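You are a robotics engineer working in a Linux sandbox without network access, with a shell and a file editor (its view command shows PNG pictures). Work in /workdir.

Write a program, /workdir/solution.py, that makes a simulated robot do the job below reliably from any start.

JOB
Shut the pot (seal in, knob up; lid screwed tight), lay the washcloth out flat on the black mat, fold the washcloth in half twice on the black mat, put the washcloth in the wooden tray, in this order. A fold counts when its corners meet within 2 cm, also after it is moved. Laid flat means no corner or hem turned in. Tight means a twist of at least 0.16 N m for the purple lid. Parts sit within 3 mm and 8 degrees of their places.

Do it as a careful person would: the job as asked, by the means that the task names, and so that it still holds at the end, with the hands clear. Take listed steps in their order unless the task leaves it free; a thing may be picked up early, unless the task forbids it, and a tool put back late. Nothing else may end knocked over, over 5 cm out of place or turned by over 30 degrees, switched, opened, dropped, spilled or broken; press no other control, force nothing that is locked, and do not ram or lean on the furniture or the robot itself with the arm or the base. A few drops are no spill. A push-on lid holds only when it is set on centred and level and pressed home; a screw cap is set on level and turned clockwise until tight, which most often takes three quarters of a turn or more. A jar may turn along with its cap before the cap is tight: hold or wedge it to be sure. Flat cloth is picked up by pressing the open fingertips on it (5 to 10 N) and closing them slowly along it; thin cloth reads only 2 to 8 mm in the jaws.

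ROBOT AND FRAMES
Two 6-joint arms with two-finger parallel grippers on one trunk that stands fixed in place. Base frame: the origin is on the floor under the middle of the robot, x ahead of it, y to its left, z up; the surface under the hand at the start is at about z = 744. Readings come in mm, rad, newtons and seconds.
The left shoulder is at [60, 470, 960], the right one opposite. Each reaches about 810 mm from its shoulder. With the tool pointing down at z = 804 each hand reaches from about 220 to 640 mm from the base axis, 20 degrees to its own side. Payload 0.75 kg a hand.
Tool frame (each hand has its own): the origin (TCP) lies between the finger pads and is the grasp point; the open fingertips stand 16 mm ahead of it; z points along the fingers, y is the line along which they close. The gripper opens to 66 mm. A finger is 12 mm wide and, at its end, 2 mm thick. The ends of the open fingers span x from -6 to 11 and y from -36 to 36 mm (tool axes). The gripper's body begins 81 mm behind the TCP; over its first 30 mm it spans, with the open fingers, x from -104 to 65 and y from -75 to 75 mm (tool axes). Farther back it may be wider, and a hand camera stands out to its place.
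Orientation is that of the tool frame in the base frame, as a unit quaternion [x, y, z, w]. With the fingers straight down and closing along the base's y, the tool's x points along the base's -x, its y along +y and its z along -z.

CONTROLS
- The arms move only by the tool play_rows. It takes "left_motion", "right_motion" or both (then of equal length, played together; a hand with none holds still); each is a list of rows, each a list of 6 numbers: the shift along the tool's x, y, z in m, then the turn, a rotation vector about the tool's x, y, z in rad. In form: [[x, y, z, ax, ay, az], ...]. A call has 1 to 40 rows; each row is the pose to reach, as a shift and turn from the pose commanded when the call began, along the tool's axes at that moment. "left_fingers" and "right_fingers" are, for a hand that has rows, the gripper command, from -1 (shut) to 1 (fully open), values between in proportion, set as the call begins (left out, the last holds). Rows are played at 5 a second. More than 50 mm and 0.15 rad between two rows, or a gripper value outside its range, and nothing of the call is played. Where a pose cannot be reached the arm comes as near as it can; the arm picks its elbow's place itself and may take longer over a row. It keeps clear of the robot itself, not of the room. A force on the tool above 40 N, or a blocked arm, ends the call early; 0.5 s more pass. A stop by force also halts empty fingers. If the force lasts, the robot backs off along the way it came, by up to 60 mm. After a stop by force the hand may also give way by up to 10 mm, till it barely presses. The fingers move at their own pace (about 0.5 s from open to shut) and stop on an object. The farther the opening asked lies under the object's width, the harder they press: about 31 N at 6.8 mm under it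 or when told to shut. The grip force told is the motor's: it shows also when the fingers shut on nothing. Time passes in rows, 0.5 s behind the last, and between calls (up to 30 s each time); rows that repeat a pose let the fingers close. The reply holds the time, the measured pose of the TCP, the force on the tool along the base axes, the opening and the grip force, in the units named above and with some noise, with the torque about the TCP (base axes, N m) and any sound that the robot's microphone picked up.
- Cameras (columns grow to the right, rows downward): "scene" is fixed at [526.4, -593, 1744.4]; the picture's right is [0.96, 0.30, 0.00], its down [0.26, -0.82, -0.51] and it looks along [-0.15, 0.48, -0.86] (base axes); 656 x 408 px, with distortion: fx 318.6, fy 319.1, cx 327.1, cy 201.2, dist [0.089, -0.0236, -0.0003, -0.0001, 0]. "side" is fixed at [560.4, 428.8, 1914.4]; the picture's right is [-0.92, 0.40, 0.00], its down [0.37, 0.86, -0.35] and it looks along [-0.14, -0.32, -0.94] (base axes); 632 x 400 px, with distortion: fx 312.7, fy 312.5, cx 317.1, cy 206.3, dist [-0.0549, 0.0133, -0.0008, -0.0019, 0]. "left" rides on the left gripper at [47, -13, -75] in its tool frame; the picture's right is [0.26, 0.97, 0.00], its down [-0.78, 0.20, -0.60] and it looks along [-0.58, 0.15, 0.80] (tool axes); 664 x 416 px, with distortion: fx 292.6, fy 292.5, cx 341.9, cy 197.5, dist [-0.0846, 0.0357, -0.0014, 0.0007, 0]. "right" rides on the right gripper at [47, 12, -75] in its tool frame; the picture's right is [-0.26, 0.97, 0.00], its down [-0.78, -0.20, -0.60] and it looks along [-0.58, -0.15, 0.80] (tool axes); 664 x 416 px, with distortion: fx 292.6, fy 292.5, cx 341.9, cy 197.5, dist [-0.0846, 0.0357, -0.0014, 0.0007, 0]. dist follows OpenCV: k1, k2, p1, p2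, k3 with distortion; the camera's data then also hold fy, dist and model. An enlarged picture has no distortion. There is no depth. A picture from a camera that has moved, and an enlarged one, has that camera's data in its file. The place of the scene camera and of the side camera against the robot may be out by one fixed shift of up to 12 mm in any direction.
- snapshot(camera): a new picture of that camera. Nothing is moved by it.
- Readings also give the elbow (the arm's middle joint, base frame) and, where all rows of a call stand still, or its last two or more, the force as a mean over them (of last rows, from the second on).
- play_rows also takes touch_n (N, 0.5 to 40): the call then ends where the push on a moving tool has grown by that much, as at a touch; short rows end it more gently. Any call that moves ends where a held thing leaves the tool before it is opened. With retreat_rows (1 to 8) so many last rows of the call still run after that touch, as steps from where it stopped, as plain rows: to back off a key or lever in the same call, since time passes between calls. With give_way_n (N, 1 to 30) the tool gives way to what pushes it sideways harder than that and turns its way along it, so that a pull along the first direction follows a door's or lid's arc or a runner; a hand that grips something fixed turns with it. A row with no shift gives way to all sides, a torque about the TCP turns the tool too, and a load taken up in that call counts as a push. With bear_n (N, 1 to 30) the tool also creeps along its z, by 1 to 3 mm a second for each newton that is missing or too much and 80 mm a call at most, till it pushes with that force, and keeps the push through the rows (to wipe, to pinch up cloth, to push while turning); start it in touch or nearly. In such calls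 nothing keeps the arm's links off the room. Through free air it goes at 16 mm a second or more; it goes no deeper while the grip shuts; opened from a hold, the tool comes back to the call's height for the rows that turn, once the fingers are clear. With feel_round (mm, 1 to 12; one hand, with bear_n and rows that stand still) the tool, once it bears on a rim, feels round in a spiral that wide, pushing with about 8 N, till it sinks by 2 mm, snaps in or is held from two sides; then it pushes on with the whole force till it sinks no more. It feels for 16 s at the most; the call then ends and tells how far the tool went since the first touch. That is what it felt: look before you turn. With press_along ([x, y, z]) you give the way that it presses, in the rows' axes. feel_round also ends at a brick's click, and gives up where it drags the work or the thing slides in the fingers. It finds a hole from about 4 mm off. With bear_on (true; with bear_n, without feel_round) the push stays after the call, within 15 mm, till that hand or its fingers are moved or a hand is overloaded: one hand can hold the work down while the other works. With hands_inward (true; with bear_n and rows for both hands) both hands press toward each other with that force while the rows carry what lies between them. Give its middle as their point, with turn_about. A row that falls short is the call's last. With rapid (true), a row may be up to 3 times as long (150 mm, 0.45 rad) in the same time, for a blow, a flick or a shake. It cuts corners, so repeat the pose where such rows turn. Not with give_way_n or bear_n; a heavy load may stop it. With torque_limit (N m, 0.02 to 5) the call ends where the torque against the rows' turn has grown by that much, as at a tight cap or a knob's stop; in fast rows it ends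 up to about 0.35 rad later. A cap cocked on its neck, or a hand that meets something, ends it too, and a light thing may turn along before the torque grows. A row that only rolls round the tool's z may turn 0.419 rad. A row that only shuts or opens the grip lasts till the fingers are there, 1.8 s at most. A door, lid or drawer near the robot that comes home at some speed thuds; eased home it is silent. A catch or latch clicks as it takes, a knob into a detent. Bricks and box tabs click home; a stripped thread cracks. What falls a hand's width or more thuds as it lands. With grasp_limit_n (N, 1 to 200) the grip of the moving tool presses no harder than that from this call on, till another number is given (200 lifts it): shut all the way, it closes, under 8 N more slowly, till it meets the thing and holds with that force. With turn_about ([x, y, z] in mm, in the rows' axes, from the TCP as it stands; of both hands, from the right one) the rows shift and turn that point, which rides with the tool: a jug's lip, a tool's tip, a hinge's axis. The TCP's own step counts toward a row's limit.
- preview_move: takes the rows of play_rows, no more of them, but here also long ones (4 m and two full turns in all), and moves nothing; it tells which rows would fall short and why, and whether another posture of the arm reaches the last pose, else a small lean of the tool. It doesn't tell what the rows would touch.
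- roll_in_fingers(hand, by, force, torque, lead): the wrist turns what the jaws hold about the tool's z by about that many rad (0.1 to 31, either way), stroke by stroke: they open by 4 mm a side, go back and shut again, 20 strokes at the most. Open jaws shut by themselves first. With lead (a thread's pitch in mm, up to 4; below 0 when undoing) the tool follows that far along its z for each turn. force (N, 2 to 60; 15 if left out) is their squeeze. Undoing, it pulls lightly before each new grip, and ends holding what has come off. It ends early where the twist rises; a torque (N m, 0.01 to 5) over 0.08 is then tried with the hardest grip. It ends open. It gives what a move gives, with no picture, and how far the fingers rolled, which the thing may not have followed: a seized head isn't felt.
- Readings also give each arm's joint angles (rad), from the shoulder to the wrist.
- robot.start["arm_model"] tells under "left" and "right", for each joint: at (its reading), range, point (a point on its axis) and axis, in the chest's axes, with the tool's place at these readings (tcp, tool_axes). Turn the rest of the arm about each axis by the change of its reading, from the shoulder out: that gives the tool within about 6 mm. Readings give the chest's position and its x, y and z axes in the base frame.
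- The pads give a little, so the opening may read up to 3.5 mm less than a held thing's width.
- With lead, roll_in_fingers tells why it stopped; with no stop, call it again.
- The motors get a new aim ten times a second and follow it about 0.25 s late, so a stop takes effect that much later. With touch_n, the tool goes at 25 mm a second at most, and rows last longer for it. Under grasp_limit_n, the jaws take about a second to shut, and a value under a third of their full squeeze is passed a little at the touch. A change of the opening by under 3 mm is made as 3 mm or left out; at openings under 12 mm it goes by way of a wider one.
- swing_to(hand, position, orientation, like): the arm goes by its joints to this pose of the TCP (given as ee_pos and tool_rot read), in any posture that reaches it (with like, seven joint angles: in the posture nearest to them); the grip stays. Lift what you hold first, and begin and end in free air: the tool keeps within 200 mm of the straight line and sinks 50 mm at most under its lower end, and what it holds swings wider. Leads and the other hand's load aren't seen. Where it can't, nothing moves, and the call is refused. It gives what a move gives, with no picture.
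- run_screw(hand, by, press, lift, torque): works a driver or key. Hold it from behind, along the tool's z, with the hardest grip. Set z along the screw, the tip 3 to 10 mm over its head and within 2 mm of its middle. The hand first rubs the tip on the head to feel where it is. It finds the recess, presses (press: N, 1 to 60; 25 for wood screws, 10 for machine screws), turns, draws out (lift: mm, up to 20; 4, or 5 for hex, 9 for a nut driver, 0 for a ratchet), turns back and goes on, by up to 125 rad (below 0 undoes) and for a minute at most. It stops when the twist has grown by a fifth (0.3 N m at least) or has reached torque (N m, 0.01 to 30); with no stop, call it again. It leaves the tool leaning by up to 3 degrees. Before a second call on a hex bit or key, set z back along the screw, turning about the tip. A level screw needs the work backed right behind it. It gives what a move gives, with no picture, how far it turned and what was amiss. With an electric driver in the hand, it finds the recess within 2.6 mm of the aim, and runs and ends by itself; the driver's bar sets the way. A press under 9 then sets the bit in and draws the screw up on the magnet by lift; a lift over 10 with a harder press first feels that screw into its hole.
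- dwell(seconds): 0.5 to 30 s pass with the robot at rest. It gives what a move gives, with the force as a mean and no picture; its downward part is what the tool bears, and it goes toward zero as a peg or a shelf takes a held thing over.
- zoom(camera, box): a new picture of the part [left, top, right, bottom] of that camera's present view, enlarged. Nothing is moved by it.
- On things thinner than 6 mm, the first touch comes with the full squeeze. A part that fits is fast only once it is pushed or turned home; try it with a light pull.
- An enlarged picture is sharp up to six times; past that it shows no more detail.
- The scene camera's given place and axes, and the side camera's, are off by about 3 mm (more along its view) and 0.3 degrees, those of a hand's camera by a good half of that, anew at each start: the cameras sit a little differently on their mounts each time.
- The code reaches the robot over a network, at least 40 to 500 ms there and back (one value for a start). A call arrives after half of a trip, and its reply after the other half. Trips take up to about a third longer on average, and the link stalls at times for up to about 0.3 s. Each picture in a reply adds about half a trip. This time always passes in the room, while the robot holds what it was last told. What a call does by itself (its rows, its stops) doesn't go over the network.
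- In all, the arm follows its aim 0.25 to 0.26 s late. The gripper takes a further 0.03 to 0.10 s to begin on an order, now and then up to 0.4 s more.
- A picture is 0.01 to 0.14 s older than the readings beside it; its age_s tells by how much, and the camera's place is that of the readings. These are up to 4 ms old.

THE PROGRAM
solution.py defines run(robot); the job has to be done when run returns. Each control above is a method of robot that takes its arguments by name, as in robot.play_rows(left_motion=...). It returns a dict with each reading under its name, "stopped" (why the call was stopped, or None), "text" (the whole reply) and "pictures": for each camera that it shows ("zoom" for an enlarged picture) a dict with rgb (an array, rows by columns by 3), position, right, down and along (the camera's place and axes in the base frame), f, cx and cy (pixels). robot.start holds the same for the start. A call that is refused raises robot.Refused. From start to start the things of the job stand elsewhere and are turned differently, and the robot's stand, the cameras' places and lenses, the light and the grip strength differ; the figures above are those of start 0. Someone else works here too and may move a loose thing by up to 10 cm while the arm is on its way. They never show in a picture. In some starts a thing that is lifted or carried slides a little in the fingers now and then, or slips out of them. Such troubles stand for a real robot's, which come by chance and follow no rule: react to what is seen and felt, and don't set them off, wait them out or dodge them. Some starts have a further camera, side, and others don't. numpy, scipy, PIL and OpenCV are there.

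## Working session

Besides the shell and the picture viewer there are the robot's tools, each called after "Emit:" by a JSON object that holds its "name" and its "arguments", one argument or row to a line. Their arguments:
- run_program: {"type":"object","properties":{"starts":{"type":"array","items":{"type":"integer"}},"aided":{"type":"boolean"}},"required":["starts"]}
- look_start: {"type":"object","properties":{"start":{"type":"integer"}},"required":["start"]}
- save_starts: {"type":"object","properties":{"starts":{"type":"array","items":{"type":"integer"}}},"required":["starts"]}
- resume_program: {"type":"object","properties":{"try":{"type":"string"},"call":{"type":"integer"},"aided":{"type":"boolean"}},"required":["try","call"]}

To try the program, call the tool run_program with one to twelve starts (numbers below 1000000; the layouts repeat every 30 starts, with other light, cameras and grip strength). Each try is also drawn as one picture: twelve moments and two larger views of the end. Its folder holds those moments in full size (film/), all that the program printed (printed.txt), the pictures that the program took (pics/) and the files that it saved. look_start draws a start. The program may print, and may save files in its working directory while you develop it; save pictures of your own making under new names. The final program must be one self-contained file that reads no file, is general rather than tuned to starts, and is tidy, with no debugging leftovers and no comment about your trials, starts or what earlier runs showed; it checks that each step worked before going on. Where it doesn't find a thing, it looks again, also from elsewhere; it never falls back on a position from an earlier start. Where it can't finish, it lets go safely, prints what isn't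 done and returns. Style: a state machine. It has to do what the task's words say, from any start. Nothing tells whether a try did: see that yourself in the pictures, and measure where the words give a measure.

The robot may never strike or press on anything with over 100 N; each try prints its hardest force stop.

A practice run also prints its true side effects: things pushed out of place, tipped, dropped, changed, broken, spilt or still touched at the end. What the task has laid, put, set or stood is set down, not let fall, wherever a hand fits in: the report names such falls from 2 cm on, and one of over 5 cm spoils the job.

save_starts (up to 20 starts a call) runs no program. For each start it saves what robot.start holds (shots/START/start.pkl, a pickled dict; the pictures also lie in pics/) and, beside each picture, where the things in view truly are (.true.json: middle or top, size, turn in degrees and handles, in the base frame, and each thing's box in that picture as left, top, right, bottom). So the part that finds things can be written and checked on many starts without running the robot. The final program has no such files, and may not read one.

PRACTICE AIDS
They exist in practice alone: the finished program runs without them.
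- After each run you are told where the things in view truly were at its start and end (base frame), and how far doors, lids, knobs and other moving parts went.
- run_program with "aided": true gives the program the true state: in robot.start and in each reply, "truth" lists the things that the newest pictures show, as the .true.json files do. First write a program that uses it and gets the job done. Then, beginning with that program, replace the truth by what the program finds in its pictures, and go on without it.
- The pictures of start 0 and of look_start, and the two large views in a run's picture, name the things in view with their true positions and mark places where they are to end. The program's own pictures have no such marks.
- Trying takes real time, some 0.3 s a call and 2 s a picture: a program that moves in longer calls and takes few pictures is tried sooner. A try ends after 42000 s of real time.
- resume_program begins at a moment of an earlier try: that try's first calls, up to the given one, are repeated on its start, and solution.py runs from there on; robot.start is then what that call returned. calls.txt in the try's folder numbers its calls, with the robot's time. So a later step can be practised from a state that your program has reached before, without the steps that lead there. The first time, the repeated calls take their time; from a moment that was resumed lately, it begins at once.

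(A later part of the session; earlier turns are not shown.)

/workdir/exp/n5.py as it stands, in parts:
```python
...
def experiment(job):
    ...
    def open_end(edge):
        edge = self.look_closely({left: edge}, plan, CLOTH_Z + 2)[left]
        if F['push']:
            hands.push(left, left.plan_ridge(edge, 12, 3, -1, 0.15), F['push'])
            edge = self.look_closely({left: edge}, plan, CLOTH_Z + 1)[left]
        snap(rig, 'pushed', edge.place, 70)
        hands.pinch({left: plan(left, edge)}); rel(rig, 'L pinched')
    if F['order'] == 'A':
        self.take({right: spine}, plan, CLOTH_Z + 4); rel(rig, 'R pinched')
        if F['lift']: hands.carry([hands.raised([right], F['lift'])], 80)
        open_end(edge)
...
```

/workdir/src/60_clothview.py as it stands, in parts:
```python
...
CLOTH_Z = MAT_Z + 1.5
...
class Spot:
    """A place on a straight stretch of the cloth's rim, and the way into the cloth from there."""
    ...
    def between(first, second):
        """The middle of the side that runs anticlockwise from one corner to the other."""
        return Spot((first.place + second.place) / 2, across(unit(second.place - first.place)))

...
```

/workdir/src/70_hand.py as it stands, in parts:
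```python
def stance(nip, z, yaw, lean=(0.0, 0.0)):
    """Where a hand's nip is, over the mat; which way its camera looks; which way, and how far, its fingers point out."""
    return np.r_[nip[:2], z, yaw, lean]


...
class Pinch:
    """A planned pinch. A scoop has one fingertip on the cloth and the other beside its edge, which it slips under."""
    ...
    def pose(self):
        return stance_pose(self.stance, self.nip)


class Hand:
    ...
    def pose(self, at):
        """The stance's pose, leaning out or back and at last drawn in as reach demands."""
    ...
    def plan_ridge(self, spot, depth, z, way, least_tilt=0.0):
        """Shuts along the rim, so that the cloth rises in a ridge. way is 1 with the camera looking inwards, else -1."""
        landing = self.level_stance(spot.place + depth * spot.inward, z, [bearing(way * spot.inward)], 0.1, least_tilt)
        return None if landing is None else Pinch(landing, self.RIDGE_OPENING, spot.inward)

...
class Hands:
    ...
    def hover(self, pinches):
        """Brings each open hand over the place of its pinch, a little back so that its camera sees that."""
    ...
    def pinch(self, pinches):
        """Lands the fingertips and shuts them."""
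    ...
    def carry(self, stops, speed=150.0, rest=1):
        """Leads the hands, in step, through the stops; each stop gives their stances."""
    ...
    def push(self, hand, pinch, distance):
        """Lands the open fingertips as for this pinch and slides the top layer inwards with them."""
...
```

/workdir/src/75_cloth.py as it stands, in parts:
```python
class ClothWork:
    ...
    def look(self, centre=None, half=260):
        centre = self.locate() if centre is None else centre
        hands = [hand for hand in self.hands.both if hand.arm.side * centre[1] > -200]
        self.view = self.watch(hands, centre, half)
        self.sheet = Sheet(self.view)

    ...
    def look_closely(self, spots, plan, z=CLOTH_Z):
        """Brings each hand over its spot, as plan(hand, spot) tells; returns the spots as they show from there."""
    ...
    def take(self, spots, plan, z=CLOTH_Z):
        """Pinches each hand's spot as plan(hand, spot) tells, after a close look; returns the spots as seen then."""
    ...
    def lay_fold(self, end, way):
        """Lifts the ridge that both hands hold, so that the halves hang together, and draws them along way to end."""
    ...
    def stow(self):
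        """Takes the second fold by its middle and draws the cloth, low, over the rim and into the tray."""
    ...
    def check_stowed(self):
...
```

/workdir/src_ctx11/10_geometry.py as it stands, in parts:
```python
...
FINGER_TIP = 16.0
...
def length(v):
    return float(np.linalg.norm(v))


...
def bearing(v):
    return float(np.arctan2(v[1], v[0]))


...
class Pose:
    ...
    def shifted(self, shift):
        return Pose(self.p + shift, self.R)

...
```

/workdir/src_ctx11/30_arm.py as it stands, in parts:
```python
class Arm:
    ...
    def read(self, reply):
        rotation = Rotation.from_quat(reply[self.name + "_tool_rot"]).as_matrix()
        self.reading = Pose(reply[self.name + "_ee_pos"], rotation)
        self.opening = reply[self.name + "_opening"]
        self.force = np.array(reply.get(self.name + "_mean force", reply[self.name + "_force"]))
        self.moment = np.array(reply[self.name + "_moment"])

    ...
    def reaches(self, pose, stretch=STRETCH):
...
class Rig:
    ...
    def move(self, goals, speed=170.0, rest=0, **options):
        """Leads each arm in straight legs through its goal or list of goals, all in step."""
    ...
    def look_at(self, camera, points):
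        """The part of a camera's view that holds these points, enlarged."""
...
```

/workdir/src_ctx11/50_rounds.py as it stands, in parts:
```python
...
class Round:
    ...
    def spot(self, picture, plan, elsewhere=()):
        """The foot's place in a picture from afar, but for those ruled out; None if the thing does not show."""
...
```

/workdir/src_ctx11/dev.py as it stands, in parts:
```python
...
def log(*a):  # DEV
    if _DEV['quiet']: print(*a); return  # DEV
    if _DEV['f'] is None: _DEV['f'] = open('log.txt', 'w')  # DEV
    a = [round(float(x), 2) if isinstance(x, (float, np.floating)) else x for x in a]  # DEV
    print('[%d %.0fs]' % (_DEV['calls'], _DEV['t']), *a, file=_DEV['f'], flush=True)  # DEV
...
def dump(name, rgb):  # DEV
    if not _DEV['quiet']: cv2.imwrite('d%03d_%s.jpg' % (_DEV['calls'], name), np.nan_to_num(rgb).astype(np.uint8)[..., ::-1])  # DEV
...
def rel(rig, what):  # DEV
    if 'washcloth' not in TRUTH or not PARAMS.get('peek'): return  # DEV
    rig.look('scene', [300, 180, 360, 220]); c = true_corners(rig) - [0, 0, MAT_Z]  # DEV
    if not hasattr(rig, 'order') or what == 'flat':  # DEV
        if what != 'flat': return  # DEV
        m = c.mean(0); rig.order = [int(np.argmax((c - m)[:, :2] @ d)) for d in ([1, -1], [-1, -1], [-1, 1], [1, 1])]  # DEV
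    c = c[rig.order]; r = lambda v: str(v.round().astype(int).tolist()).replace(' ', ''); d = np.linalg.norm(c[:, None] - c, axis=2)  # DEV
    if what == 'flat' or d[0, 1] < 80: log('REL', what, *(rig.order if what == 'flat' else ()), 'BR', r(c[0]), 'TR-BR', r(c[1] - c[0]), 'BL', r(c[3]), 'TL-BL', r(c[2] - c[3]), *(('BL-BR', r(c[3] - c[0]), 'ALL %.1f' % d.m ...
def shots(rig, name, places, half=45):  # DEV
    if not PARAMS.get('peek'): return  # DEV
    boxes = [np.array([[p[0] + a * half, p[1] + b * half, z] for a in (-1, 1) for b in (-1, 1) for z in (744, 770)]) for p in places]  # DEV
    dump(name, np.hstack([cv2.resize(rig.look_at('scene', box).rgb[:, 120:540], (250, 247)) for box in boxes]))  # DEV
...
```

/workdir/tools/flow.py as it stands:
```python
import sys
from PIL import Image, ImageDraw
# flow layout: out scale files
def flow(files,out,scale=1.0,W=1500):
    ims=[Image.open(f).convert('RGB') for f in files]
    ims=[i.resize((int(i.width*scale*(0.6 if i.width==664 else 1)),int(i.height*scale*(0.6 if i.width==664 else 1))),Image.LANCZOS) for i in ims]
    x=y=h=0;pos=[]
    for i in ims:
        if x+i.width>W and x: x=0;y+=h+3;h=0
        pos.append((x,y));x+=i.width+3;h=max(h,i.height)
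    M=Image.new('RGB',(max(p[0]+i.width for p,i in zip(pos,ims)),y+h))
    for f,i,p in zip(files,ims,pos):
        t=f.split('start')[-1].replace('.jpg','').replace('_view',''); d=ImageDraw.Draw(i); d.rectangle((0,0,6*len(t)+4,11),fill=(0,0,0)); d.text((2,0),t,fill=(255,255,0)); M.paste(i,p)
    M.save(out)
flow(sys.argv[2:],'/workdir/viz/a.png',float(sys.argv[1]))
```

```bash
cd /workdir && G='REL\|shut\|Error\|slid\|stop\|landed\|close\|rouble\|span' W=130 ./lg 111 112; python3 tools/flow.py 0.8 runs/11[12]_start6/d*{pushed,peek,fold2}.jpg
```

```text
== runs/111_start6/
[104 166s] REL start BR [480,-105,2] TR-BR [-3,3,-1] BL [472,187,15] TL-BL [-1,5,-14]
[106 170s]   close look right [335.8  44.5] [ 4.1 -0. ] err [-132.2 -142.3]
[108 174s]   landed right [342.   44.4   2. ] off [-0.2  2.2  1.8] yaw -0.45 lean [28.6 -0.2] roll 27.6 [ 1.3  4.9 10.1]
[109 180s]   shut right 3.1 moved [-0.7  0.2  1.7] roll 27.37 [-0.7 -0.6 11.7]
[111 180s] REL R pinched BR [470,-97,3] TR-BR [2,-5,-2] BL [456,177,15] TL-BL [9,15,-14]
[113 184s]   close look left [477.8  45.7] [-0.6 -0. ] err [  21.1 -131.1]
[114 186s]    stopped: stopped in row 3 (left hand): the force on the tool passed its limit at 49 N (the readings are from after t
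    raise Trouble("the hand did not get to the cloth")
<run_path>.Trouble: the hand did not get to the cloth
== runs/112_start6/
[104 166s] REL start BR [480,-105,2] TR-BR [-3,3,-1] BL [472,187,15] TL-BL [-1,5,-14]
[106 170s]   close look left [477.8  45.7] [4.3 0. ] err [  10. -141.]
[109 176s]   slid [-24.7   1.3  -0.2] [ 7.6 -5.6  3. ]
[112 179s]   close look left [482.1  45.8] [-4.5 -0.1] err [  10.4 -140.1]
[114 179s] REL pushed BR [480,-97,2] TR-BR [-3,-5,-1] BL [467,186,14] TL-BL [4,6,-13]
[116 184s]   landed left [474.1  45.7   2. ] off [ 1.4 -0.4  0.2] yaw 0.66 lean [8.6 0.1] roll -8.64 [ 0.5 -0.7  8.6]
[117 190s]   shut left 5.9 moved [ 1.2 -0.3  0.1] roll -8.41 [-0.1 -0.2 10.7]
[119 190s] REL L pinched BR [487,-87,2] TR-BR [0,2,-1] BL [477,174,14] TL-BL [5,3,-13]
[121 194s]   close look right [335.8  44.5] [-5.3  0. ] err [-146.6 -129.3]
    raise Trouble("the hand did not get to the cloth")
<run_path>.Trouble: the hand did not get to the clothTraceback (most recent call last):
  File "/workdir/tools/flow.py", line 15, in <module>
    flow(sys.argv[2:],'/workdir/viz/a.png',float(sys.argv[1]))
    ~~~~^^^^^^^^^^^^^^^^^^^^^^^^^^^^^^^^^^^^^^^^^^^^^^^^^^^^^^
  File "/workdir/tools/flow.py", line 5, in flow
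    ims=[Image.open(f).convert('RGB') for f in files]
         ~~~~~~~~~~^^^
    fp = builtins.open(filename, "rb")
FileNotFoundError: [Errno 2] No such file or directory: 'runs/11[12]_start6/d*fold2.jpg'
```

```bash
cd /workdir && grep -h "stopped:" runs/111*/log.txt | cut -c1-500; tail -3 runs/112*/calls.txt | cut -c1-400; sed -n '/close look right/,$p' runs/112*/log.txt | cut -c1-420 | head -8; grep -n "def tool_axes" -A14 src/10*; grep -n "def lowest_nip" -A8 src/*.py | head -12
```

```text
[114 186s]    stopped: stopped in row 3 (left hand): the force on the tool passed its limit at 49 N (the readings are from after the stop) (hand on the other arm); the commanded pose is now the measured one
120 193.7 s play_rows
121 193.9 s zoom
122 195.0 s play_rows
[121 194s]   close look right [335.8  44.5] [-5.3  0. ] err [-146.6 -129.3]
[122 195s]    told: {'right hand out of reach, approached as far as the arm can': 'row 1 (row 1: the arm would meet the other arm; short by 4.0 mm and 0.0 rad)'}
[122 195s] Traceback (most recent call last):
  File "solution.py", line 244, in dev_run
    if 'experiment' in globals(): return experiment(job)  # DEV
                                         ~~~~~~~~~~^^^^^
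  File "solution.py", line 2208, in experiment
    hands.push(right, right.plan_ridge(spine, F['fd'], 3, 1, F['rt']), F['fwd']); rel(rig, 'forward')
66:def tool_axes(yaw, tilt=0.0, towards=None):
67-    """Fingers down, the camera looking along yaw; the tips then swung out by tilt."""
68-    towards = yaw if towards is None else towards
69-    swing = turn(tilt * np.array([np.sin(towards), -np.cos(towards), 0.0]))
70-    return swing @ turn(yaw * UP) @ np.diag([-1.0, 1.0, -1.0])
71-
72-
73-def tilt_of(axes):
74-    return float(np.arccos(np.clip(-axes[2, 2], -1, 1)))
75-
76-
77-def lowest_nip(tilt):
78-    """Where the fingertips meet the table, in the tool frame: at their lower corner if the hand leans."""
79-    return np.array([2.5 + 7 * min(tilt / 0.25, 1.0), 0.0, FINGER_TIP])
80-
src/10_geometry.py:77:def lowest_nip(tilt):
src/10_geometry.py-78-    """Where the fingertips meet the table, in the tool frame: at their lower corner if the hand leans."""
src/10_geometry.py-79-    return np.array([2.5 + 7 * min(tilt / 0.25, 1.0), 0.0, FINGER_TIP])
src/10_geometry.py-80-
src/10_geometry.py-81-
src/10_geometry.py-82-class Pose:
src/10_geometry.py-83-    def __init__(self, p, R):
src/10_geometry.py-84-        self.p = np.array(p, float)
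src/10_geometry.py-85-        self.R = np.array(R, float)
```

```bash
cd /workdir
cat > exp/n6.py <<'E'
F = dict(push=28, ld=3.5, rd=0.5, rt=0.1, roll=0.4, stow=0, fwd=16, rz=2.5, back=-0.2, press=6)
def lowest_nip(tilt): return np.array([2.5 + 7 * np.clip(tilt / 0.25, -1.0, 1.0), 0.0, FINGER_TIP])
def snap(rig, name, centre, half=110):
    box = np.array([[centre[0] + a * half, centre[1] + b * half * .6, z] for a in (-1, 1) for b in (-1, 1) for z in (744, 800)])
    dump(name, rig.look_at('scene', box).rgb); rel(rig, name)
def experiment(job):
    self = job.cloth; rig = job.rig; hands = self.hands
    sheet, left, right = self.sheet, self.left, self.right
    rel(rig, 'start')
    edge, spine = Spot.between(sheet.far_right, sheet.far_left), Spot.between(sheet.near_left, sheet.near_right)
    def plan(hand, spot):
        if hand is left:
            return hand.plan_ridge(spot, F['ld'], 2, -1, 0.15)
        for tilt in np.arange(F['rt'], 0.8, 0.03):
            p = Pinch(stance(spot.place + F['rd'] * spot.inward, F['rz'], bearing(spot.inward) + np.pi, tilt * spot.inward), 44.0, spot.inward, F['fwd'] * spot.inward, F['press'])
            p.nip = lowest_nip(0.0)
            if hand.arm.reaches(p.pose, hand.arm.STRETCH + 15): return p
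    edge = self.look_closely({left: edge}, plan, CLOTH_Z + 2)[left]
    hands.push(left, left.plan_ridge(edge, 12, 3, -1, 0.15), F['push'])
    edge = self.look_closely({left: edge}, plan, CLOTH_Z + 1)[left]
    snap(rig, 'pushed', edge.place, 70)
    hands.pinch({left: plan(left, edge)}); rel(rig, 'L pinched')
    hands.carry([{left: np.r_[left.stance[:2], 8, left.stance[3], F['back'], -F['roll'] - 0.1]}], 80); rel(rig, 'L leant')
    self.take({right: spine}, plan, CLOTH_Z + 4); rel(rig, 'R pinched')
    l, r = left.stance.copy(), right.stance.copy(); span = length(l[:2] - r[:2]); log('span', span)
    l[4] = 0.1; r[5] += F['roll']
    if F.get('span'): r[:2] = l[:2] - F['span'] * spine.inward
    def at(s, z, dx=0.0): return np.r_[s[:2] + dx * spine.inward, z, s[3:]]
    hands.carry([{left: at(l, 40), right: at(r, 40)}], 80)
    hands.raised = lambda hs, by: {h: at(h.stance, by) for h in hs}
    end = np.array([sheet.middle[0], -25.0])
    self.lay_fold(end, self.RIGHTWARDS)
    self.look(end - 60 * self.RIGHTWARDS, 150)
    rel(rig, "fold2"); shots(rig, "fold2", self.sheet.places)
    if F['stow']: self.stow(); self.check_stowed()
E
echo "['113', dict(), dict()]" > queue.txt
./mk 'peek=1,queue=1' exp/n6.py
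```

```text
(no output)
```

Emit:
{"name": "resume_program", "arguments": {
  "try": "099_start6",
  "call": 103,
  "aided": true
}}

```text
start 6: the program ran to its end; ended at 222 s after 41 calls; force stops 0; side effects: none; picture: runs/113_start6/film.png
truly, at the start (base frame, mm): body butter pot middle [339.0, 287.0, 766.0], turned 37.0 degrees; white seal middle [325.0, 370.0, 746.0], turned 32.0 degrees; purple lid middle [331.0, 462.0, 750.0], turned 60.0 degrees; washcloth middle [572.0, 396.0, 761.0], its own corners [[605.0, 395.0, 743.0], [622.0, 312.0, 747.0], [533.0, 378.0, 741.0], [511.0, 536.0, 752.0]], 26% lying open; black mat top [490.0, 0.0, 744.0], turned -90.0 degrees; cloth tray top [465.0, -400.0, 746.0], turned -85.0 degrees
truly, at the end (base frame, mm): body butter pot middle [339.0, 287.0, 766.0], turned 37.0 degrees; white seal middle [325.0, 370.0, 746.0], turned 32.0 degrees; purple lid middle [331.0, 462.0, 750.0], turned 60.0 degrees; washcloth middle [405.0, 42.0, 749.0], its own corners [[479.0, 81.0, 745.0], [475.0, 83.0, 746.0], [481.0, 117.0, 745.0], [468.0, 123.0, 759.0]], 28% lying open; black mat top [490.0, 0.0, 744.0], turned -90.0 degrees; cloth tray top [465.0, -400.0, 746.0], turned -85.0 degrees
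```

```bash
cd /workdir && G='REL\|shut\|Error\|slid\|stop\|landed\|close\|rouble\|span\|told\|carried' W=150 ./lg 113; python3 tools/flow.py 0.8 runs/113_start6/d*.jpg
```

```text
== runs/113_start6/
[104 166s] REL start BR [480,-105,2] TR-BR [-3,3,-1] BL [472,187,15] TL-BL [-1,5,-14]
[106 170s]   close look left [477.8  45.7] [4.3 0. ] err [   9.9 -141. ]
[109 176s]   slid [-26.1   1.4   0.1] [ 7.6 -6.4  1.6]
[112 179s]   close look left [482.1  45.8] [-4.5 -0.1] err [   9.4 -140.1]
[114 179s] REL pushed BR [480,-97,2] TR-BR [-3,-5,-1] BL [468,186,13] TL-BL [3,6,-12]
[116 184s]   landed left [474.1  45.7   2. ] off [ 2.3 -1.2  0.2] yaw 0.66 lean [8.6 0.1] roll -8.98 [ 2.3 -2.2  9.2]
[117 187s]   shut left 2.2 moved [1.6 0.  0.3] roll -8.64 [ 0.8 -0.4 12.6]
[119 187s] REL L pinched BR [497,-73,1] TR-BR [-1,12,0] BL [479,175,14] TL-BL [6,1,-13]
[120 189s]   carried left 2.2 [476.1  44.    7.9] off [ 0.5 -1.6 -0.1] yaw 0.66 tilt 31.0
[121 189s] REL L leant BR [497,-75,1] TR-BR [0,14,0] BL [481,174,14] TL-BL [6,1,-13]
[123 194s]   close look right [335.8  44.5] [ 3.8 -0. ] err [-157.5  105.7]
[125 198s]   landed right [340.1  44.4   2.5] off [3. 4. 0.] yaw 179.55 lean [ 5.7 -0. ] roll 5.27 [ -9.  -12.2  11.5]
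[126 201s]   shut right 2.9 moved [ 7.1  3.8 -0. ] roll 5.38 [-3.8 -2.1 10.8]
[128 201s] REL R pinched BR [485,-77,1] TR-BR [4,11,0] BL [479,174,15] TL-BL [8,1,-14]
[128 201s] span 128.49
[129 203s]   carried left 2.2 [474.5  47.5  35.2] off [-1.2  1.8 -4.8] yaw 0.66 tilt 28.69
[129 203s]   carried right 2.6 [346.2  46.2  36.1] off [-1.  -2.1 -3.9] yaw 179.55 tilt 23.23
[130 208s]   carried left 2.2 [470.5 170.5 176.5] off [-0.6  0.5  1.5] yaw 1.82 tilt 29.83
[130 208s]   carried right 2.4 [345.2 171.8 181.7] off [2.7 1.8 6.7] yaw 180.71 tilt 44.99
[132 208s] REL hang BR [475,134,68] TR-BR [-5,2,-1] BL [466,186,42] TL-BL [17,-23,2] BL-BR [-9,52,-26] ALL 58.8 xy 52.8
[133 212s]   carried left 2.2 [472.2 -23.9  15.5] off [1.2 1.1 1.5] yaw 1.82 tilt 28.67
[133 212s]   carried right 2.6 [337.8 -26.5  13.1] off [-4.8 -1.5 -0.9] yaw 180.71 tilt 23.29
[140 220s] REL fold2 BR [483,72,1] TR-BR [-4,2,1] BL [472,114,15] TL-BL [13,-6,-14] BL-BR [-11,42,14] ALL 45.6 xy 43.4
```

```bash
cd /workdir && python3 tools/flow.py 1.3 runs/113_start6/d*{pushed,peek}.jpg runs/112_start6/d*peek.jpg runs/110_start6/d*peek.jpg runs/113_start6/d139*; G='REL flat\|REL fold1\|REL hang' W=150 ./lg 099 | grep -v "^==" | head -40
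```

```text
[124 226s] REL flat 0 1 2 3 BR [613,-142,1] TR-BR [-290,5,0] BL [606,146,9] TL-BL [-289,4,-6]
[135 246s] REL hang BR [560,-100,44] TR-BR [-14,1,-2] BL [553,184,43] TL-BL [-13,8,-7]
[143 257s] REL fold1 BR [478,-101,7] TR-BR [-2,0,-1] BL [472,186,11] TL-BL [5,9,-10]
[78 136s] REL flat 0 1 2 3 BR [626,-162,9] TR-BR [-279,37,-8] BL [645,128,2] TL-BL [-290,20,6]
[89 155s] REL hang BR [568,-105,60] TR-BR [-25,22,-25] BL [550,181,35] TL-BL [-6,15,1]
[97 166s] REL fold1 BR [462,-107,13] TR-BR [16,24,-2] BL [479,187,5] TL-BL [-8,15,-4]
[235 447s] REL flat 1 2 3 0 BR [625,-130,1] TR-BR [-294,-13,2] BL [618,160,1] TL-BL [-289,-24,6]
[246 468s] REL hang BR [543,-84,45] TR-BR [-17,-21,-8] BL [537,199,58] TL-BL [-7,-24,-28]
[254 480s] REL fold1 BR [481,-90,2] TR-BR [-3,-22,-1] BL [461,199,1] TL-BL [23,-23,10]
[98 169s] REL flat 0 1 2 3 BR [625,-98,14] TR-BR [-292,11,-8] BL [627,193,1] TL-BL [-290,9,0]
[109 187s] REL hang BR [568,-104,46] TR-BR [-23,3,-5] BL [548,186,43] TL-BL [0,0,-7]
[117 197s] REL fold1 BR [478,-104,15] TR-BR [-2,1,-14] BL [477,190,4] TL-BL [2,1,-1]
[143 229s] REL hang BR [460,149,45] TR-BR [12,16,-6] BL [448,184,41] TL-BL [31,5,-3] BL-BR [-12,35,-4] ALL 44.8 xy 44.3
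[259 432s] REL flat 3 0 1 2 BR [620,-89,1] TR-BR [-295,-5,4] BL [625,198,1] TL-BL [-296,-3,3]
[270 450s] REL hang BR [539,-93,49] TR-BR [-4,-12,-6] BL [543,190,40] TL-BL [-14,-1,0]
[278 460s] REL fold1 BR [478,-91,4] TR-BR [0,-10,1] BL [474,196,2] TL-BL [0,-1,-1]
[305 494s] REL hang BR [446,164,48] TR-BR [35,3,-9] BL [446,195,42] TL-BL [31,5,15] BL-BR [0,31,-6] ALL 48.4 xy 47.5
[152 262s] REL flat 1 0 3 2 BR [701,-141,5] TR-BR [-292,-10,0] BL [700,146,3] TL-BL [-286,-14,-2]
[163 281s] REL hang BR [627,-99,48] TR-BR [-32,-4,-6] BL [611,185,37] TL-BL [-4,-4,4]
[171 290s] REL fold1 BR [539,-100,7] TR-BR [0,-2,-6] BL [536,189,14] TL-BL [-14,-5,-6]
[78 133s] REL flat 1 0 3 2 BR [680,-145,4] TR-BR [-287,1,6] BL [690,145,1] TL-BL [-296,0,9]
[89 152s] REL hang BR [610,-99,49] TR-BR [-25,0,-4] BL [598,193,47] TL-BL [-22,-4,0]
[97 162s] REL fold1 BR [523,-102,5] TR-BR [-1,-4,-4] BL [527,194,2] TL-BL [-2,-4,-1]
[123 197s] REL hang BR [492,156,39] TR-BR [27,12,-2] BL [496,185,46] TL-BL [7,-9,-11] BL-BR [4,29,7] ALL 30.1 xy 29.5
[79 134s] REL flat 0 1 2 3 BR [631,-135,1] TR-BR [-294,-16,4] BL [612,149,14] TL-BL [-289,-10,-13]
[90 152s] REL hang BR [549,-104,46] TR-BR [-12,2,-1] BL [547,185,44] TL-BL [-14,3,-4]
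[98 163s] REL fold1 BR [480,-105,2] TR-BR [-3,3,-1] BL [472,187,15] TL-BL [-1,5,-14]
```

View /workdir/viz/a.png

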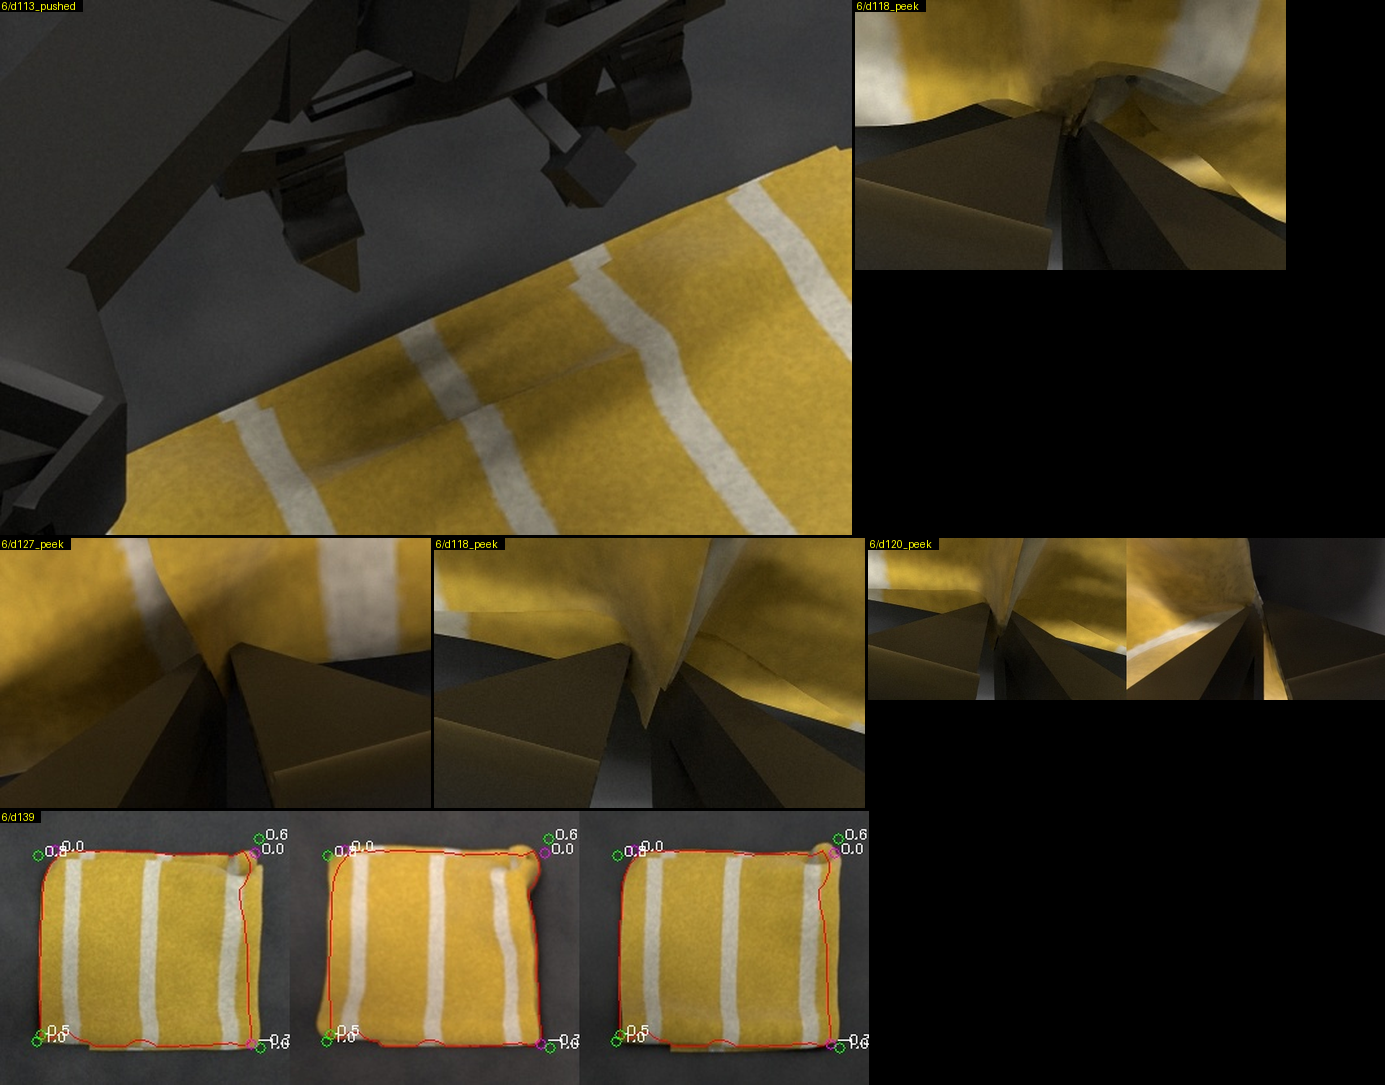

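```bash
cd /workdir
python3 - <<'E'
s=open('exp/n6.py').read()
s=s.replace("F = dict(push=28, ld=3.5,","F = dict(pull=18, pd=38, push=0, ld=6,")
old=s[s.index("    edge = self.look_closely({left: edge}, plan, CLOTH_Z + 2)[left]"):s.index("    snap(rig, 'pushed'")]
new='''    if F['push']:
        hands.push(left, left.plan_ridge(edge, F['pd'], 3, -1, 0.15), F['push'])
    else:
        pull = plan(right, Spot(spine.place + F['pd'] * spine.inward, spine.inward)); pull.draw = np.zeros(3); pull.inward = -spine.inward
        hands.hover({right: pull}); hands.push(right, pull, F['pull'])
        rig.move({right.arm: right.arm.pose.shifted([-50, -70, 50])})
    edge = self.look_closely({left: edge}, plan, CLOTH_Z + 1)[left]
'''
s=s.replace(old,new)
open('exp/n6.py','w').write(s)
E
echo "['114', dict(), dict(push=22, pd=60)]" > queue.txt
./mk 'peek=1,queue=1' exp/n6.py
```

```text
(no output)
```

Emit:
{"name": "resume_program", "arguments": {
  "try": "099_start6",
  "call": 103,
  "aided": true
}}

```text
start 6: the program ran to its end; ended at 232 s after 42 calls; force stops 0; side effects: none; picture: runs/114_start6/film.png
truly, at the start (base frame, mm): body butter pot middle [339.0, 287.0, 766.0], turned 37.0 degrees; white seal middle [325.0, 370.0, 746.0], turned 32.0 degrees; purple lid middle [331.0, 462.0, 750.0], turned 60.0 degrees; washcloth middle [572.0, 396.0, 761.0], its own corners [[605.0, 395.0, 743.0], [622.0, 312.0, 747.0], [533.0, 378.0, 741.0], [511.0, 536.0, 752.0]], 26% lying open; black mat top [490.0, 0.0, 744.0], turned -90.0 degrees; cloth tray top [465.0, -400.0, 746.0], turned -85.0 degrees
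truly, at the end (base frame, mm): body butter pot middle [339.0, 287.0, 766.0], turned 37.0 degrees; white seal middle [325.0, 370.0, 746.0], turned 32.0 degrees; purple lid middle [331.0, 462.0, 750.0], turned 60.0 degrees; washcloth middle [408.0, 43.0, 749.0], its own corners [[485.0, 97.0, 745.0], [488.0, 94.0, 748.0], [480.0, 113.0, 746.0], [476.0, 103.0, 761.0]], 26% lying open; black mat top [490.0, 0.0, 744.0], turned -90.0 degrees; cloth tray top [465.0, -400.0, 746.0], turned -85.0 degrees
```

Emit:
{"name": "resume_program", "arguments": {
  "try": "099_start6",
  "call": 103,
  "aided": true
}}

```text
start 6: the program ran to its end; ended at 227 s after 39 calls; force stops 0; side effects: none; picture: runs/115_start6/film.png
truly, at the start (base frame, mm): body butter pot middle [339.0, 287.0, 766.0], turned 37.0 degrees; white seal middle [325.0, 370.0, 746.0], turned 32.0 degrees; purple lid middle [331.0, 462.0, 750.0], turned 60.0 degrees; washcloth middle [572.0, 396.0, 761.0], its own corners [[605.0, 395.0, 743.0], [622.0, 312.0, 747.0], [533.0, 378.0, 741.0], [511.0, 536.0, 752.0]], 26% lying open; black mat top [490.0, 0.0, 744.0], turned -90.0 degrees; cloth tray top [465.0, -400.0, 746.0], turned -85.0 degrees
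truly, at the end (base frame, mm): body butter pot middle [339.0, 287.0, 766.0], turned 37.0 degrees; white seal middle [325.0, 370.0, 746.0], turned 32.0 degrees; purple lid middle [331.0, 462.0, 750.0], turned 60.0 degrees; washcloth middle [409.0, 45.0, 748.0], its own corners [[482.0, 102.0, 745.0], [487.0, 101.0, 747.0], [481.0, 113.0, 748.0], [473.0, 110.0, 762.0]], 26% lying open; black mat top [490.0, 0.0, 744.0], turned -90.0 degrees; cloth tray top [465.0, -400.0, 746.0], turned -85.0 degrees
```

```bash
cd /workdir && G='REL\|shut\|Error\|slid\|stop\|landed\|close\|rouble\|span\|told' W=130 ./lg 114 115; python3 tools/flow.py 0.9 runs/114_start6/d*{pushed,peek}.jpg runs/115_start6/d*{pushed,peek}.jpg
```

```text
== runs/114_start6/
[104 166s] REL start BR [480,-105,2] TR-BR [-3,3,-1] BL [472,187,15] TL-BL [-1,5,-14]
[108 177s]   slid [-10.2  -3.7   0.3] [7.2 9.1 3.7]
[109 179s]   slid [-17.3  -3.4   0.5] [6.7 8.9 4.1]
[113 185s]   close look left [477.8  45.7] [-0.1 -0. ] err [  12.6 -126.1]
[115 185s] REL pushed BR [474,-102,3] TR-BR [3,0,-2] BL [465,172,15] TL-BL [5,20,-14]
[117 190s]   landed left [471.7  45.6   2. ] off [ 1.6 -1.6  0.4] yaw 0.66 lean [8.6 0.1] roll -8.99 [-0.7  0.8 10.5]
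[118 196s]   shut left 4.4 moved [ 2.5  1.1 -0.1] roll -8.76 [-0.4  0.8 13.9]
[120 196s] REL L pinched BR [485,-88,1] TR-BR [4,5,0] BL [474,161,14] TL-BL [6,18,-13]
[122 198s] REL L leant BR [485,-89,1] TR-BR [4,6,0] BL [476,159,14] TL-BL [6,18,-13]
[124 200s]   close look right [335.8  44.5] [-1.5  0. ] err [-141.8 -114.3]
[126 204s]   landed right [334.8  44.5   2.5] off [3.3 3.2 0.6] yaw 179.55 lean [ 5.7 -0. ] roll 5.52 [ -7.6 -11.3  11. ]
[127 210s]   shut right 5.7 moved [5.8 3.7 0.5] roll 5.4 [-6.  -8.   8.7]
[129 210s] REL R pinched BR [479,-90,1] TR-BR [6,6,0] BL [473,159,15] TL-BL [6,18,-14]
[129 210s] span 133.62
[133 217s] REL hang BR [475,160,46] TR-BR [10,0,3] BL [477,185,68] TL-BL [-5,-8,-26] BL-BR [2,25,22] ALL 33.4 xy 26.2
[141 230s] REL fold2 BR [489,88,1] TR-BR [3,-3,3] BL [480,94,17] TL-BL [4,10,-15] BL-BR [-9,6,16] ALL 20.7 xy 20.6
== runs/115_start6/
[104 166s] REL start BR [480,-105,2] TR-BR [-3,3,-1] BL [472,187,15] TL-BL [-1,5,-14]
[107 174s]   slid [-20.1   0.8   0.3] [ 6.4 -5.8  1.6]
[110 178s]   close look left [477.8  45.7] [0.3 0. ] err [  17.  -136.1]
[112 178s] REL pushed BR [474,-95,3] TR-BR [3,-7,-2] BL [461,182,15] TL-BL [9,10,-14]
[114 182s]   landed left [472.1  45.6   2. ] off [ 1.2 -1.3  0.4] yaw 0.66 lean [8.6 0.1] roll -8.64 [ 2.7 -3.1  8.1]
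[115 188s]   shut left 3.7 moved [2.2 0.8 0.4] roll -8.64 [-1.6  2.4  9.4]
[117 188s] REL L pinched BR [482,-86,3] TR-BR [6,0,-2] BL [471,172,15] TL-BL [11,6,-14]
[119 191s] REL L leant BR [482,-86,3] TR-BR [7,1,-2] BL [473,169,15] TL-BL [11,6,-14]
[121 196s]   close look right [335.8  44.5] [-1.4  0. ] err [-138.7 -124.3]
[123 200s]   landed right [335.   44.5   2.5] off [2.7 3.1 0.2] yaw 179.55 lean [ 5.7 -0. ] roll 5.17 [ -8.3 -12.4  13.1]
[124 206s]   shut right 5.3 moved [5.3 4.8 0.1] roll 5.16 [-6.  -7.3  9.4]
[126 206s] REL R pinched BR [476,-88,2] TR-BR [7,3,-1] BL [471,170,15] TL-BL [12,5,-14]
[126 206s] span 134.17
[130 212s] REL hang BR [467,166,43] TR-BR [11,0,2] BL [463,196,54] TL-BL [8,-18,-12] BL-BR [-4,30,11] ALL 34.7 xy 33.5
[138 225s] REL fold2 BR [486,93,1] TR-BR [5,-1,2] BL [477,101,18] TL-BL [8,3,-14] BL-BR [-9,8,17] ALL 22.4 xy 16.6
```

View /workdir/viz/a.png

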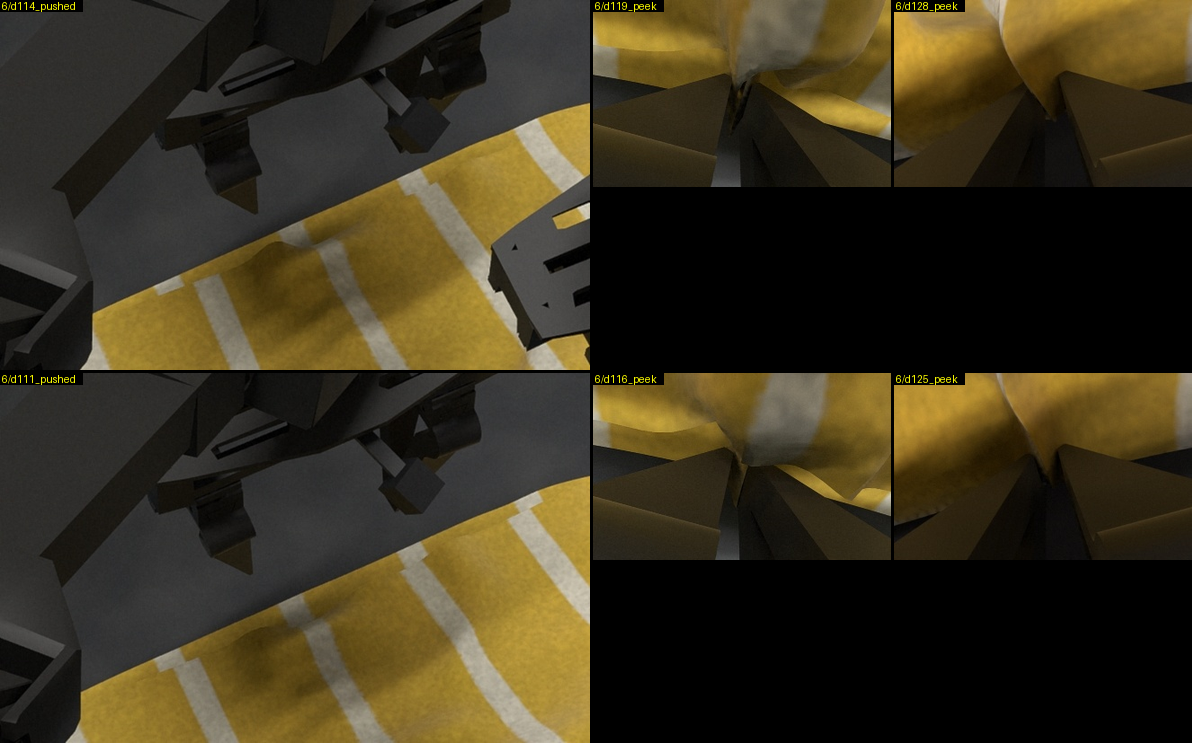

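```bash
cd /workdir
python3 tools/lays.py 099 | cut -c1-200; cat tools/lays.py | head -30
```

```text
start0    75 str o 1.0  top 10.0 own 2301 z [ 9  1  9 10] sides [284 284 288 288] seen [293 296 293 284] gaps [ 1 10  4  4] mid [478   6] turn -0.72
start0   102 jud o 0.97 top 13.0 own 3210 z [10  3  1  1] sides [291 270 294 288] seen [303 272 289 295] gaps [8 1 2 4] mid [451   3] turn -3.5
start0   121 jud o 0.98 top 9.0  own 3210 z [9 3 1 1] sides [289 287 290 288] seen [295 289 292 297] gaps [8 5 4 4] mid [465   4] turn 0.68
start1   100 str o 0.94 top 14.0 own 3210 z [1 1 6 7] sides [259 293 294 294] seen [256 304 294 297] gaps [1 7 4 1] mid [494  20] turn 8.41
start12   75 str o 0.99 top 13.0 own 3210 z [2 8 1 9] sides [291 273 282 291] seen [294 290 283 292] gaps [0 4 6 4] mid [493  -3] turn -3.23
start17  255 str o 0.94 top 18.0 own 3210 z [11 18  1  1] sides [266 239 273 283] seen [265 266 280 294] gaps [4 3 2 5] mid [492  -9] turn 1.42
start2    84 str o 0.98 top 11.0 own 3210 z [ 3 11  1  1] sides [292 279 282 290] seen [288 299 295 291] gaps [ 1 11 10  1] mid [477  11] turn 0.0
start2   178 str o 0.99 top 12.0 own 0321 z [1 1 7 1] sides [291 283 291 288] seen [297 299 294 293] gaps [ 4 12  2  6] mid [476   3] turn -0.01
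start2   213 jud o 1.0  top 13.0 own 3012 z [ 9  3 10  1] sides [288 281 282 286] seen [300 290 290 294] gaps [7 9 6 2] mid [479   7] turn -1.75
start2   232 jud o 0.99 top 14.0 own 0321 z [1 7 3 1] sides [290 279 294 290] seen [287 294 298 296] gaps [3 7 1 6] mid [476   6] turn 1.33
start23   75 str o 1.0  top 10.0 own 2103 z [1 1 2 1] sides [290 287 295 291] seen [293 297 296 288] gaps [1 9 1 1] mid [476  64] turn -0.37
start23   94 jud o 0.99 top 10.0 own 1230 z [ 9  1 10  1] sides [289 276 287 290] seen [308 285 294 298] gaps [10  8  8  2] mid [462  54] turn -5.22
start23  113 jud o 0.9  top 20.0 own 2103 z [ 1 20 18  1] sides [250 273 243 290] seen [259 294 267 296] gaps [ 3 10  5  3] mid [470  74] turn 1.75
start23  140 jud o 0.98 top 14.0 own 1230 z [11  9  9  1] sides [285 281 271 285] seen [301 297 286 292] gaps [ 8  9 12  1] mid [472  57] turn 2.87
start23  159 jud o 0.9  top 18.0 own 2103 z [ 1 14 18  1] sides [251 275 244 288] seen [272 295 268 295] gaps [2 7 3 5] mid [478  61] turn 1.0
start24   95 jud o 0.99 top 14.0 own 3210 z [ 1  1  6 14] sides [290 289 292 291] seen [300 294 289 290] gaps [4 5 5 2] mid [480  52] turn -0.5
start24  237 str o 0.99 top 11.0 own 2103 z [1 7 7 1] sides [296 289 292 283] seen [305 294 294 286] gaps [4 9 3 6] mid [478  56] turn 1.13
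start24  256 jud o 0.98 top 10.0 own 2103 z [1 4 5 1] sides [296 289 295 287] seen [303 290 295 290] gaps [3 6 1 6] mid [475  52] turn 0.0
start3   130 str o 0.98 top 14.0 own 2301 z [4 1 9 5] sides [287 281 292 285] seen [299 298 297 290] gaps [ 2 10  7  5] mid [554   1] turn 0.57
start3   149 jud o 0.99 top 14.0 own 2301 z [3 1 5 5] sides [286 283 292 287] seen [296 299 298 293] gaps [4 7 6 4] mid [556  -4] turn 1.21
start5    75 str o 0.98 top 10.0 own 2301 z [ 1 10 10  4] sides [296 289 287 290] seen [294 292 290 291] gaps [3 1 7 3] mid [539   0] turn -0.11
start5   287 str o 0.98 top 10.0 own 1032 z [2 6 1 1] sides [291 274 288 292] seen [291 290 296 285] gaps [ 1  3 14  2] mid [544   4] turn -1.04
start6    76 str o 0.99 top 14.0 own 3210 z [14  1  5  1] sides [289 290 294 285] seen [292 298 297 293] gaps [5 1 3 1] mid [476   0] turn 2.47
start6   275 str o 0.94 top 21.0 own 2103 z [ 1  1  1 10] sides [261 282 287 289] seen [271 289 299 299] gaps [2 6 2 7] mid [473   5] turn 3.82
start8   124 str o 0.9  top 19.0 own 3210 z [ 1  1 13  1] sides [297 286 240 294] seen [309 292 238 298] gaps [ 1 15  4  5] mid [466 -21] turn -11.24
start8   143 jud o 0.91 top 23.0 own 3210 z [1 3 1 1] sides [295 281 233 296] seen [292 293 249 297] gaps [1 4 8 2] mid [463 -28] turn -11.16
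start8   162 jud o 0.91 top 23.0 own 3210 z [1 1 1 1] sides [296 275 234 293] seen [291 288 241 295] gaps [1 2 8 5] mid [460 -22] turn -9.54
start8   181 jud o 0.92 top 20.0 own 3210 z [1 1 1 1] sides [295 287 211 291] seen [291 300 235 294] gaps [1 3 3 5] mid [472 -20] turn -8.86
start8   200 jud o 0.95 top 27.0 own 3210 z [1 3 1 1] sides [296 281 222 292] seen [288 299 237 294] gaps [2 2 8 6] mid [467 -24] turn -9.82
start9    75 str o 0.88 top 33.0 own 2103 z [ 1  1  8 13] sides [287 235 232 289] seen [295 230 255 293] gaps [ 1 10  2  9] mid [467 -20] turn 0.0
start9    94 jud o 0.95 top 22.0 own 1230 z [10  1  1 22] sides [281 258 279 270] seen [288 243 298 270] gaps [7 1 1 6] mid [472  -1] turn 0.0
start9   113 jud o 0.99 top 18.0 own 2103 z [ 4  6  1 18] sides [291 268 283 284] seen [292 292 288 264] gaps [0 1 7 1] mid [455   0] turn -0.99
start9   132 jud o 0.97 top 16.0 own 1230 z [10  6  2 16] sides [292 272 290 280] seen [292 276 290 289] gaps [ 7  4  3 10] mid [460  -2] turn -1.91
start9   151 jud o 0.98 top 15.0 own 1230 z [10  2  1 15] sides [292 284 282 278] seen [300 276 293 286] gaps [6 2 5 9] mid [468  -7] turn -2.1
# true state at the end of each lay: per corner (far-left, near-left, near-right, far-right) shortfall from a fitted square and height
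import sys,glob,re,numpy as np
for d in sorted(sum((glob.glob('/workdir/runs/%s*'%a) for a in sys.argv[1:]),[])):
    state='';cl=None;prev=''
    for l in open(d+'/log.txt'):
        m=re.match(r'\[(\d+) (\d+)s\] (.*)',l)
        if not m: continue
        n,t,x=m.groups()
        if x.startswith('cloth'): cl=x
        if x.startswith('STATE'): prev,state=state,x.split()[1]
        if x.startswith('sheet') and state=='lay':
            k=re.match(r'cloth (\[\[.*\]\]) open ([\d.]+) top ([\d.]+)',cl); c=np.array(eval(k[1]),float)
            if float(k[2])<.85: continue
            mid=c.mean(0); o=[int(np.argmax((c-mid)[:,:2]@v)) for v in([1,1],[-1,1],[-1,-1],[1,-1])]; c=c[o]
            s=np.linalg.norm(c-np.roll(c,-1,0),axis=1); g=re.search(r'gaps \[(.*?)\]',x)[1].split(); sd=re.search(r'sides \[(.*?)\]',x)[1].split()
            print(d.split('/')[-1][4:].ljust(8),n.rjust(3),prev[:3],'o',k[2].ljust(4),'top',k[3][:4].ljust(4),'own',''.join(map(str,o)),'z',c[:,2].astype(int),'sides',s.round().astype(int),'seen',np.array(sd,float).round().astype(int),'gaps',np.array(g,float).round().astype(int),'mid',mid[:2].round().astype(int),'turn',re.search(r'turn (\S+)',x)[1])
```

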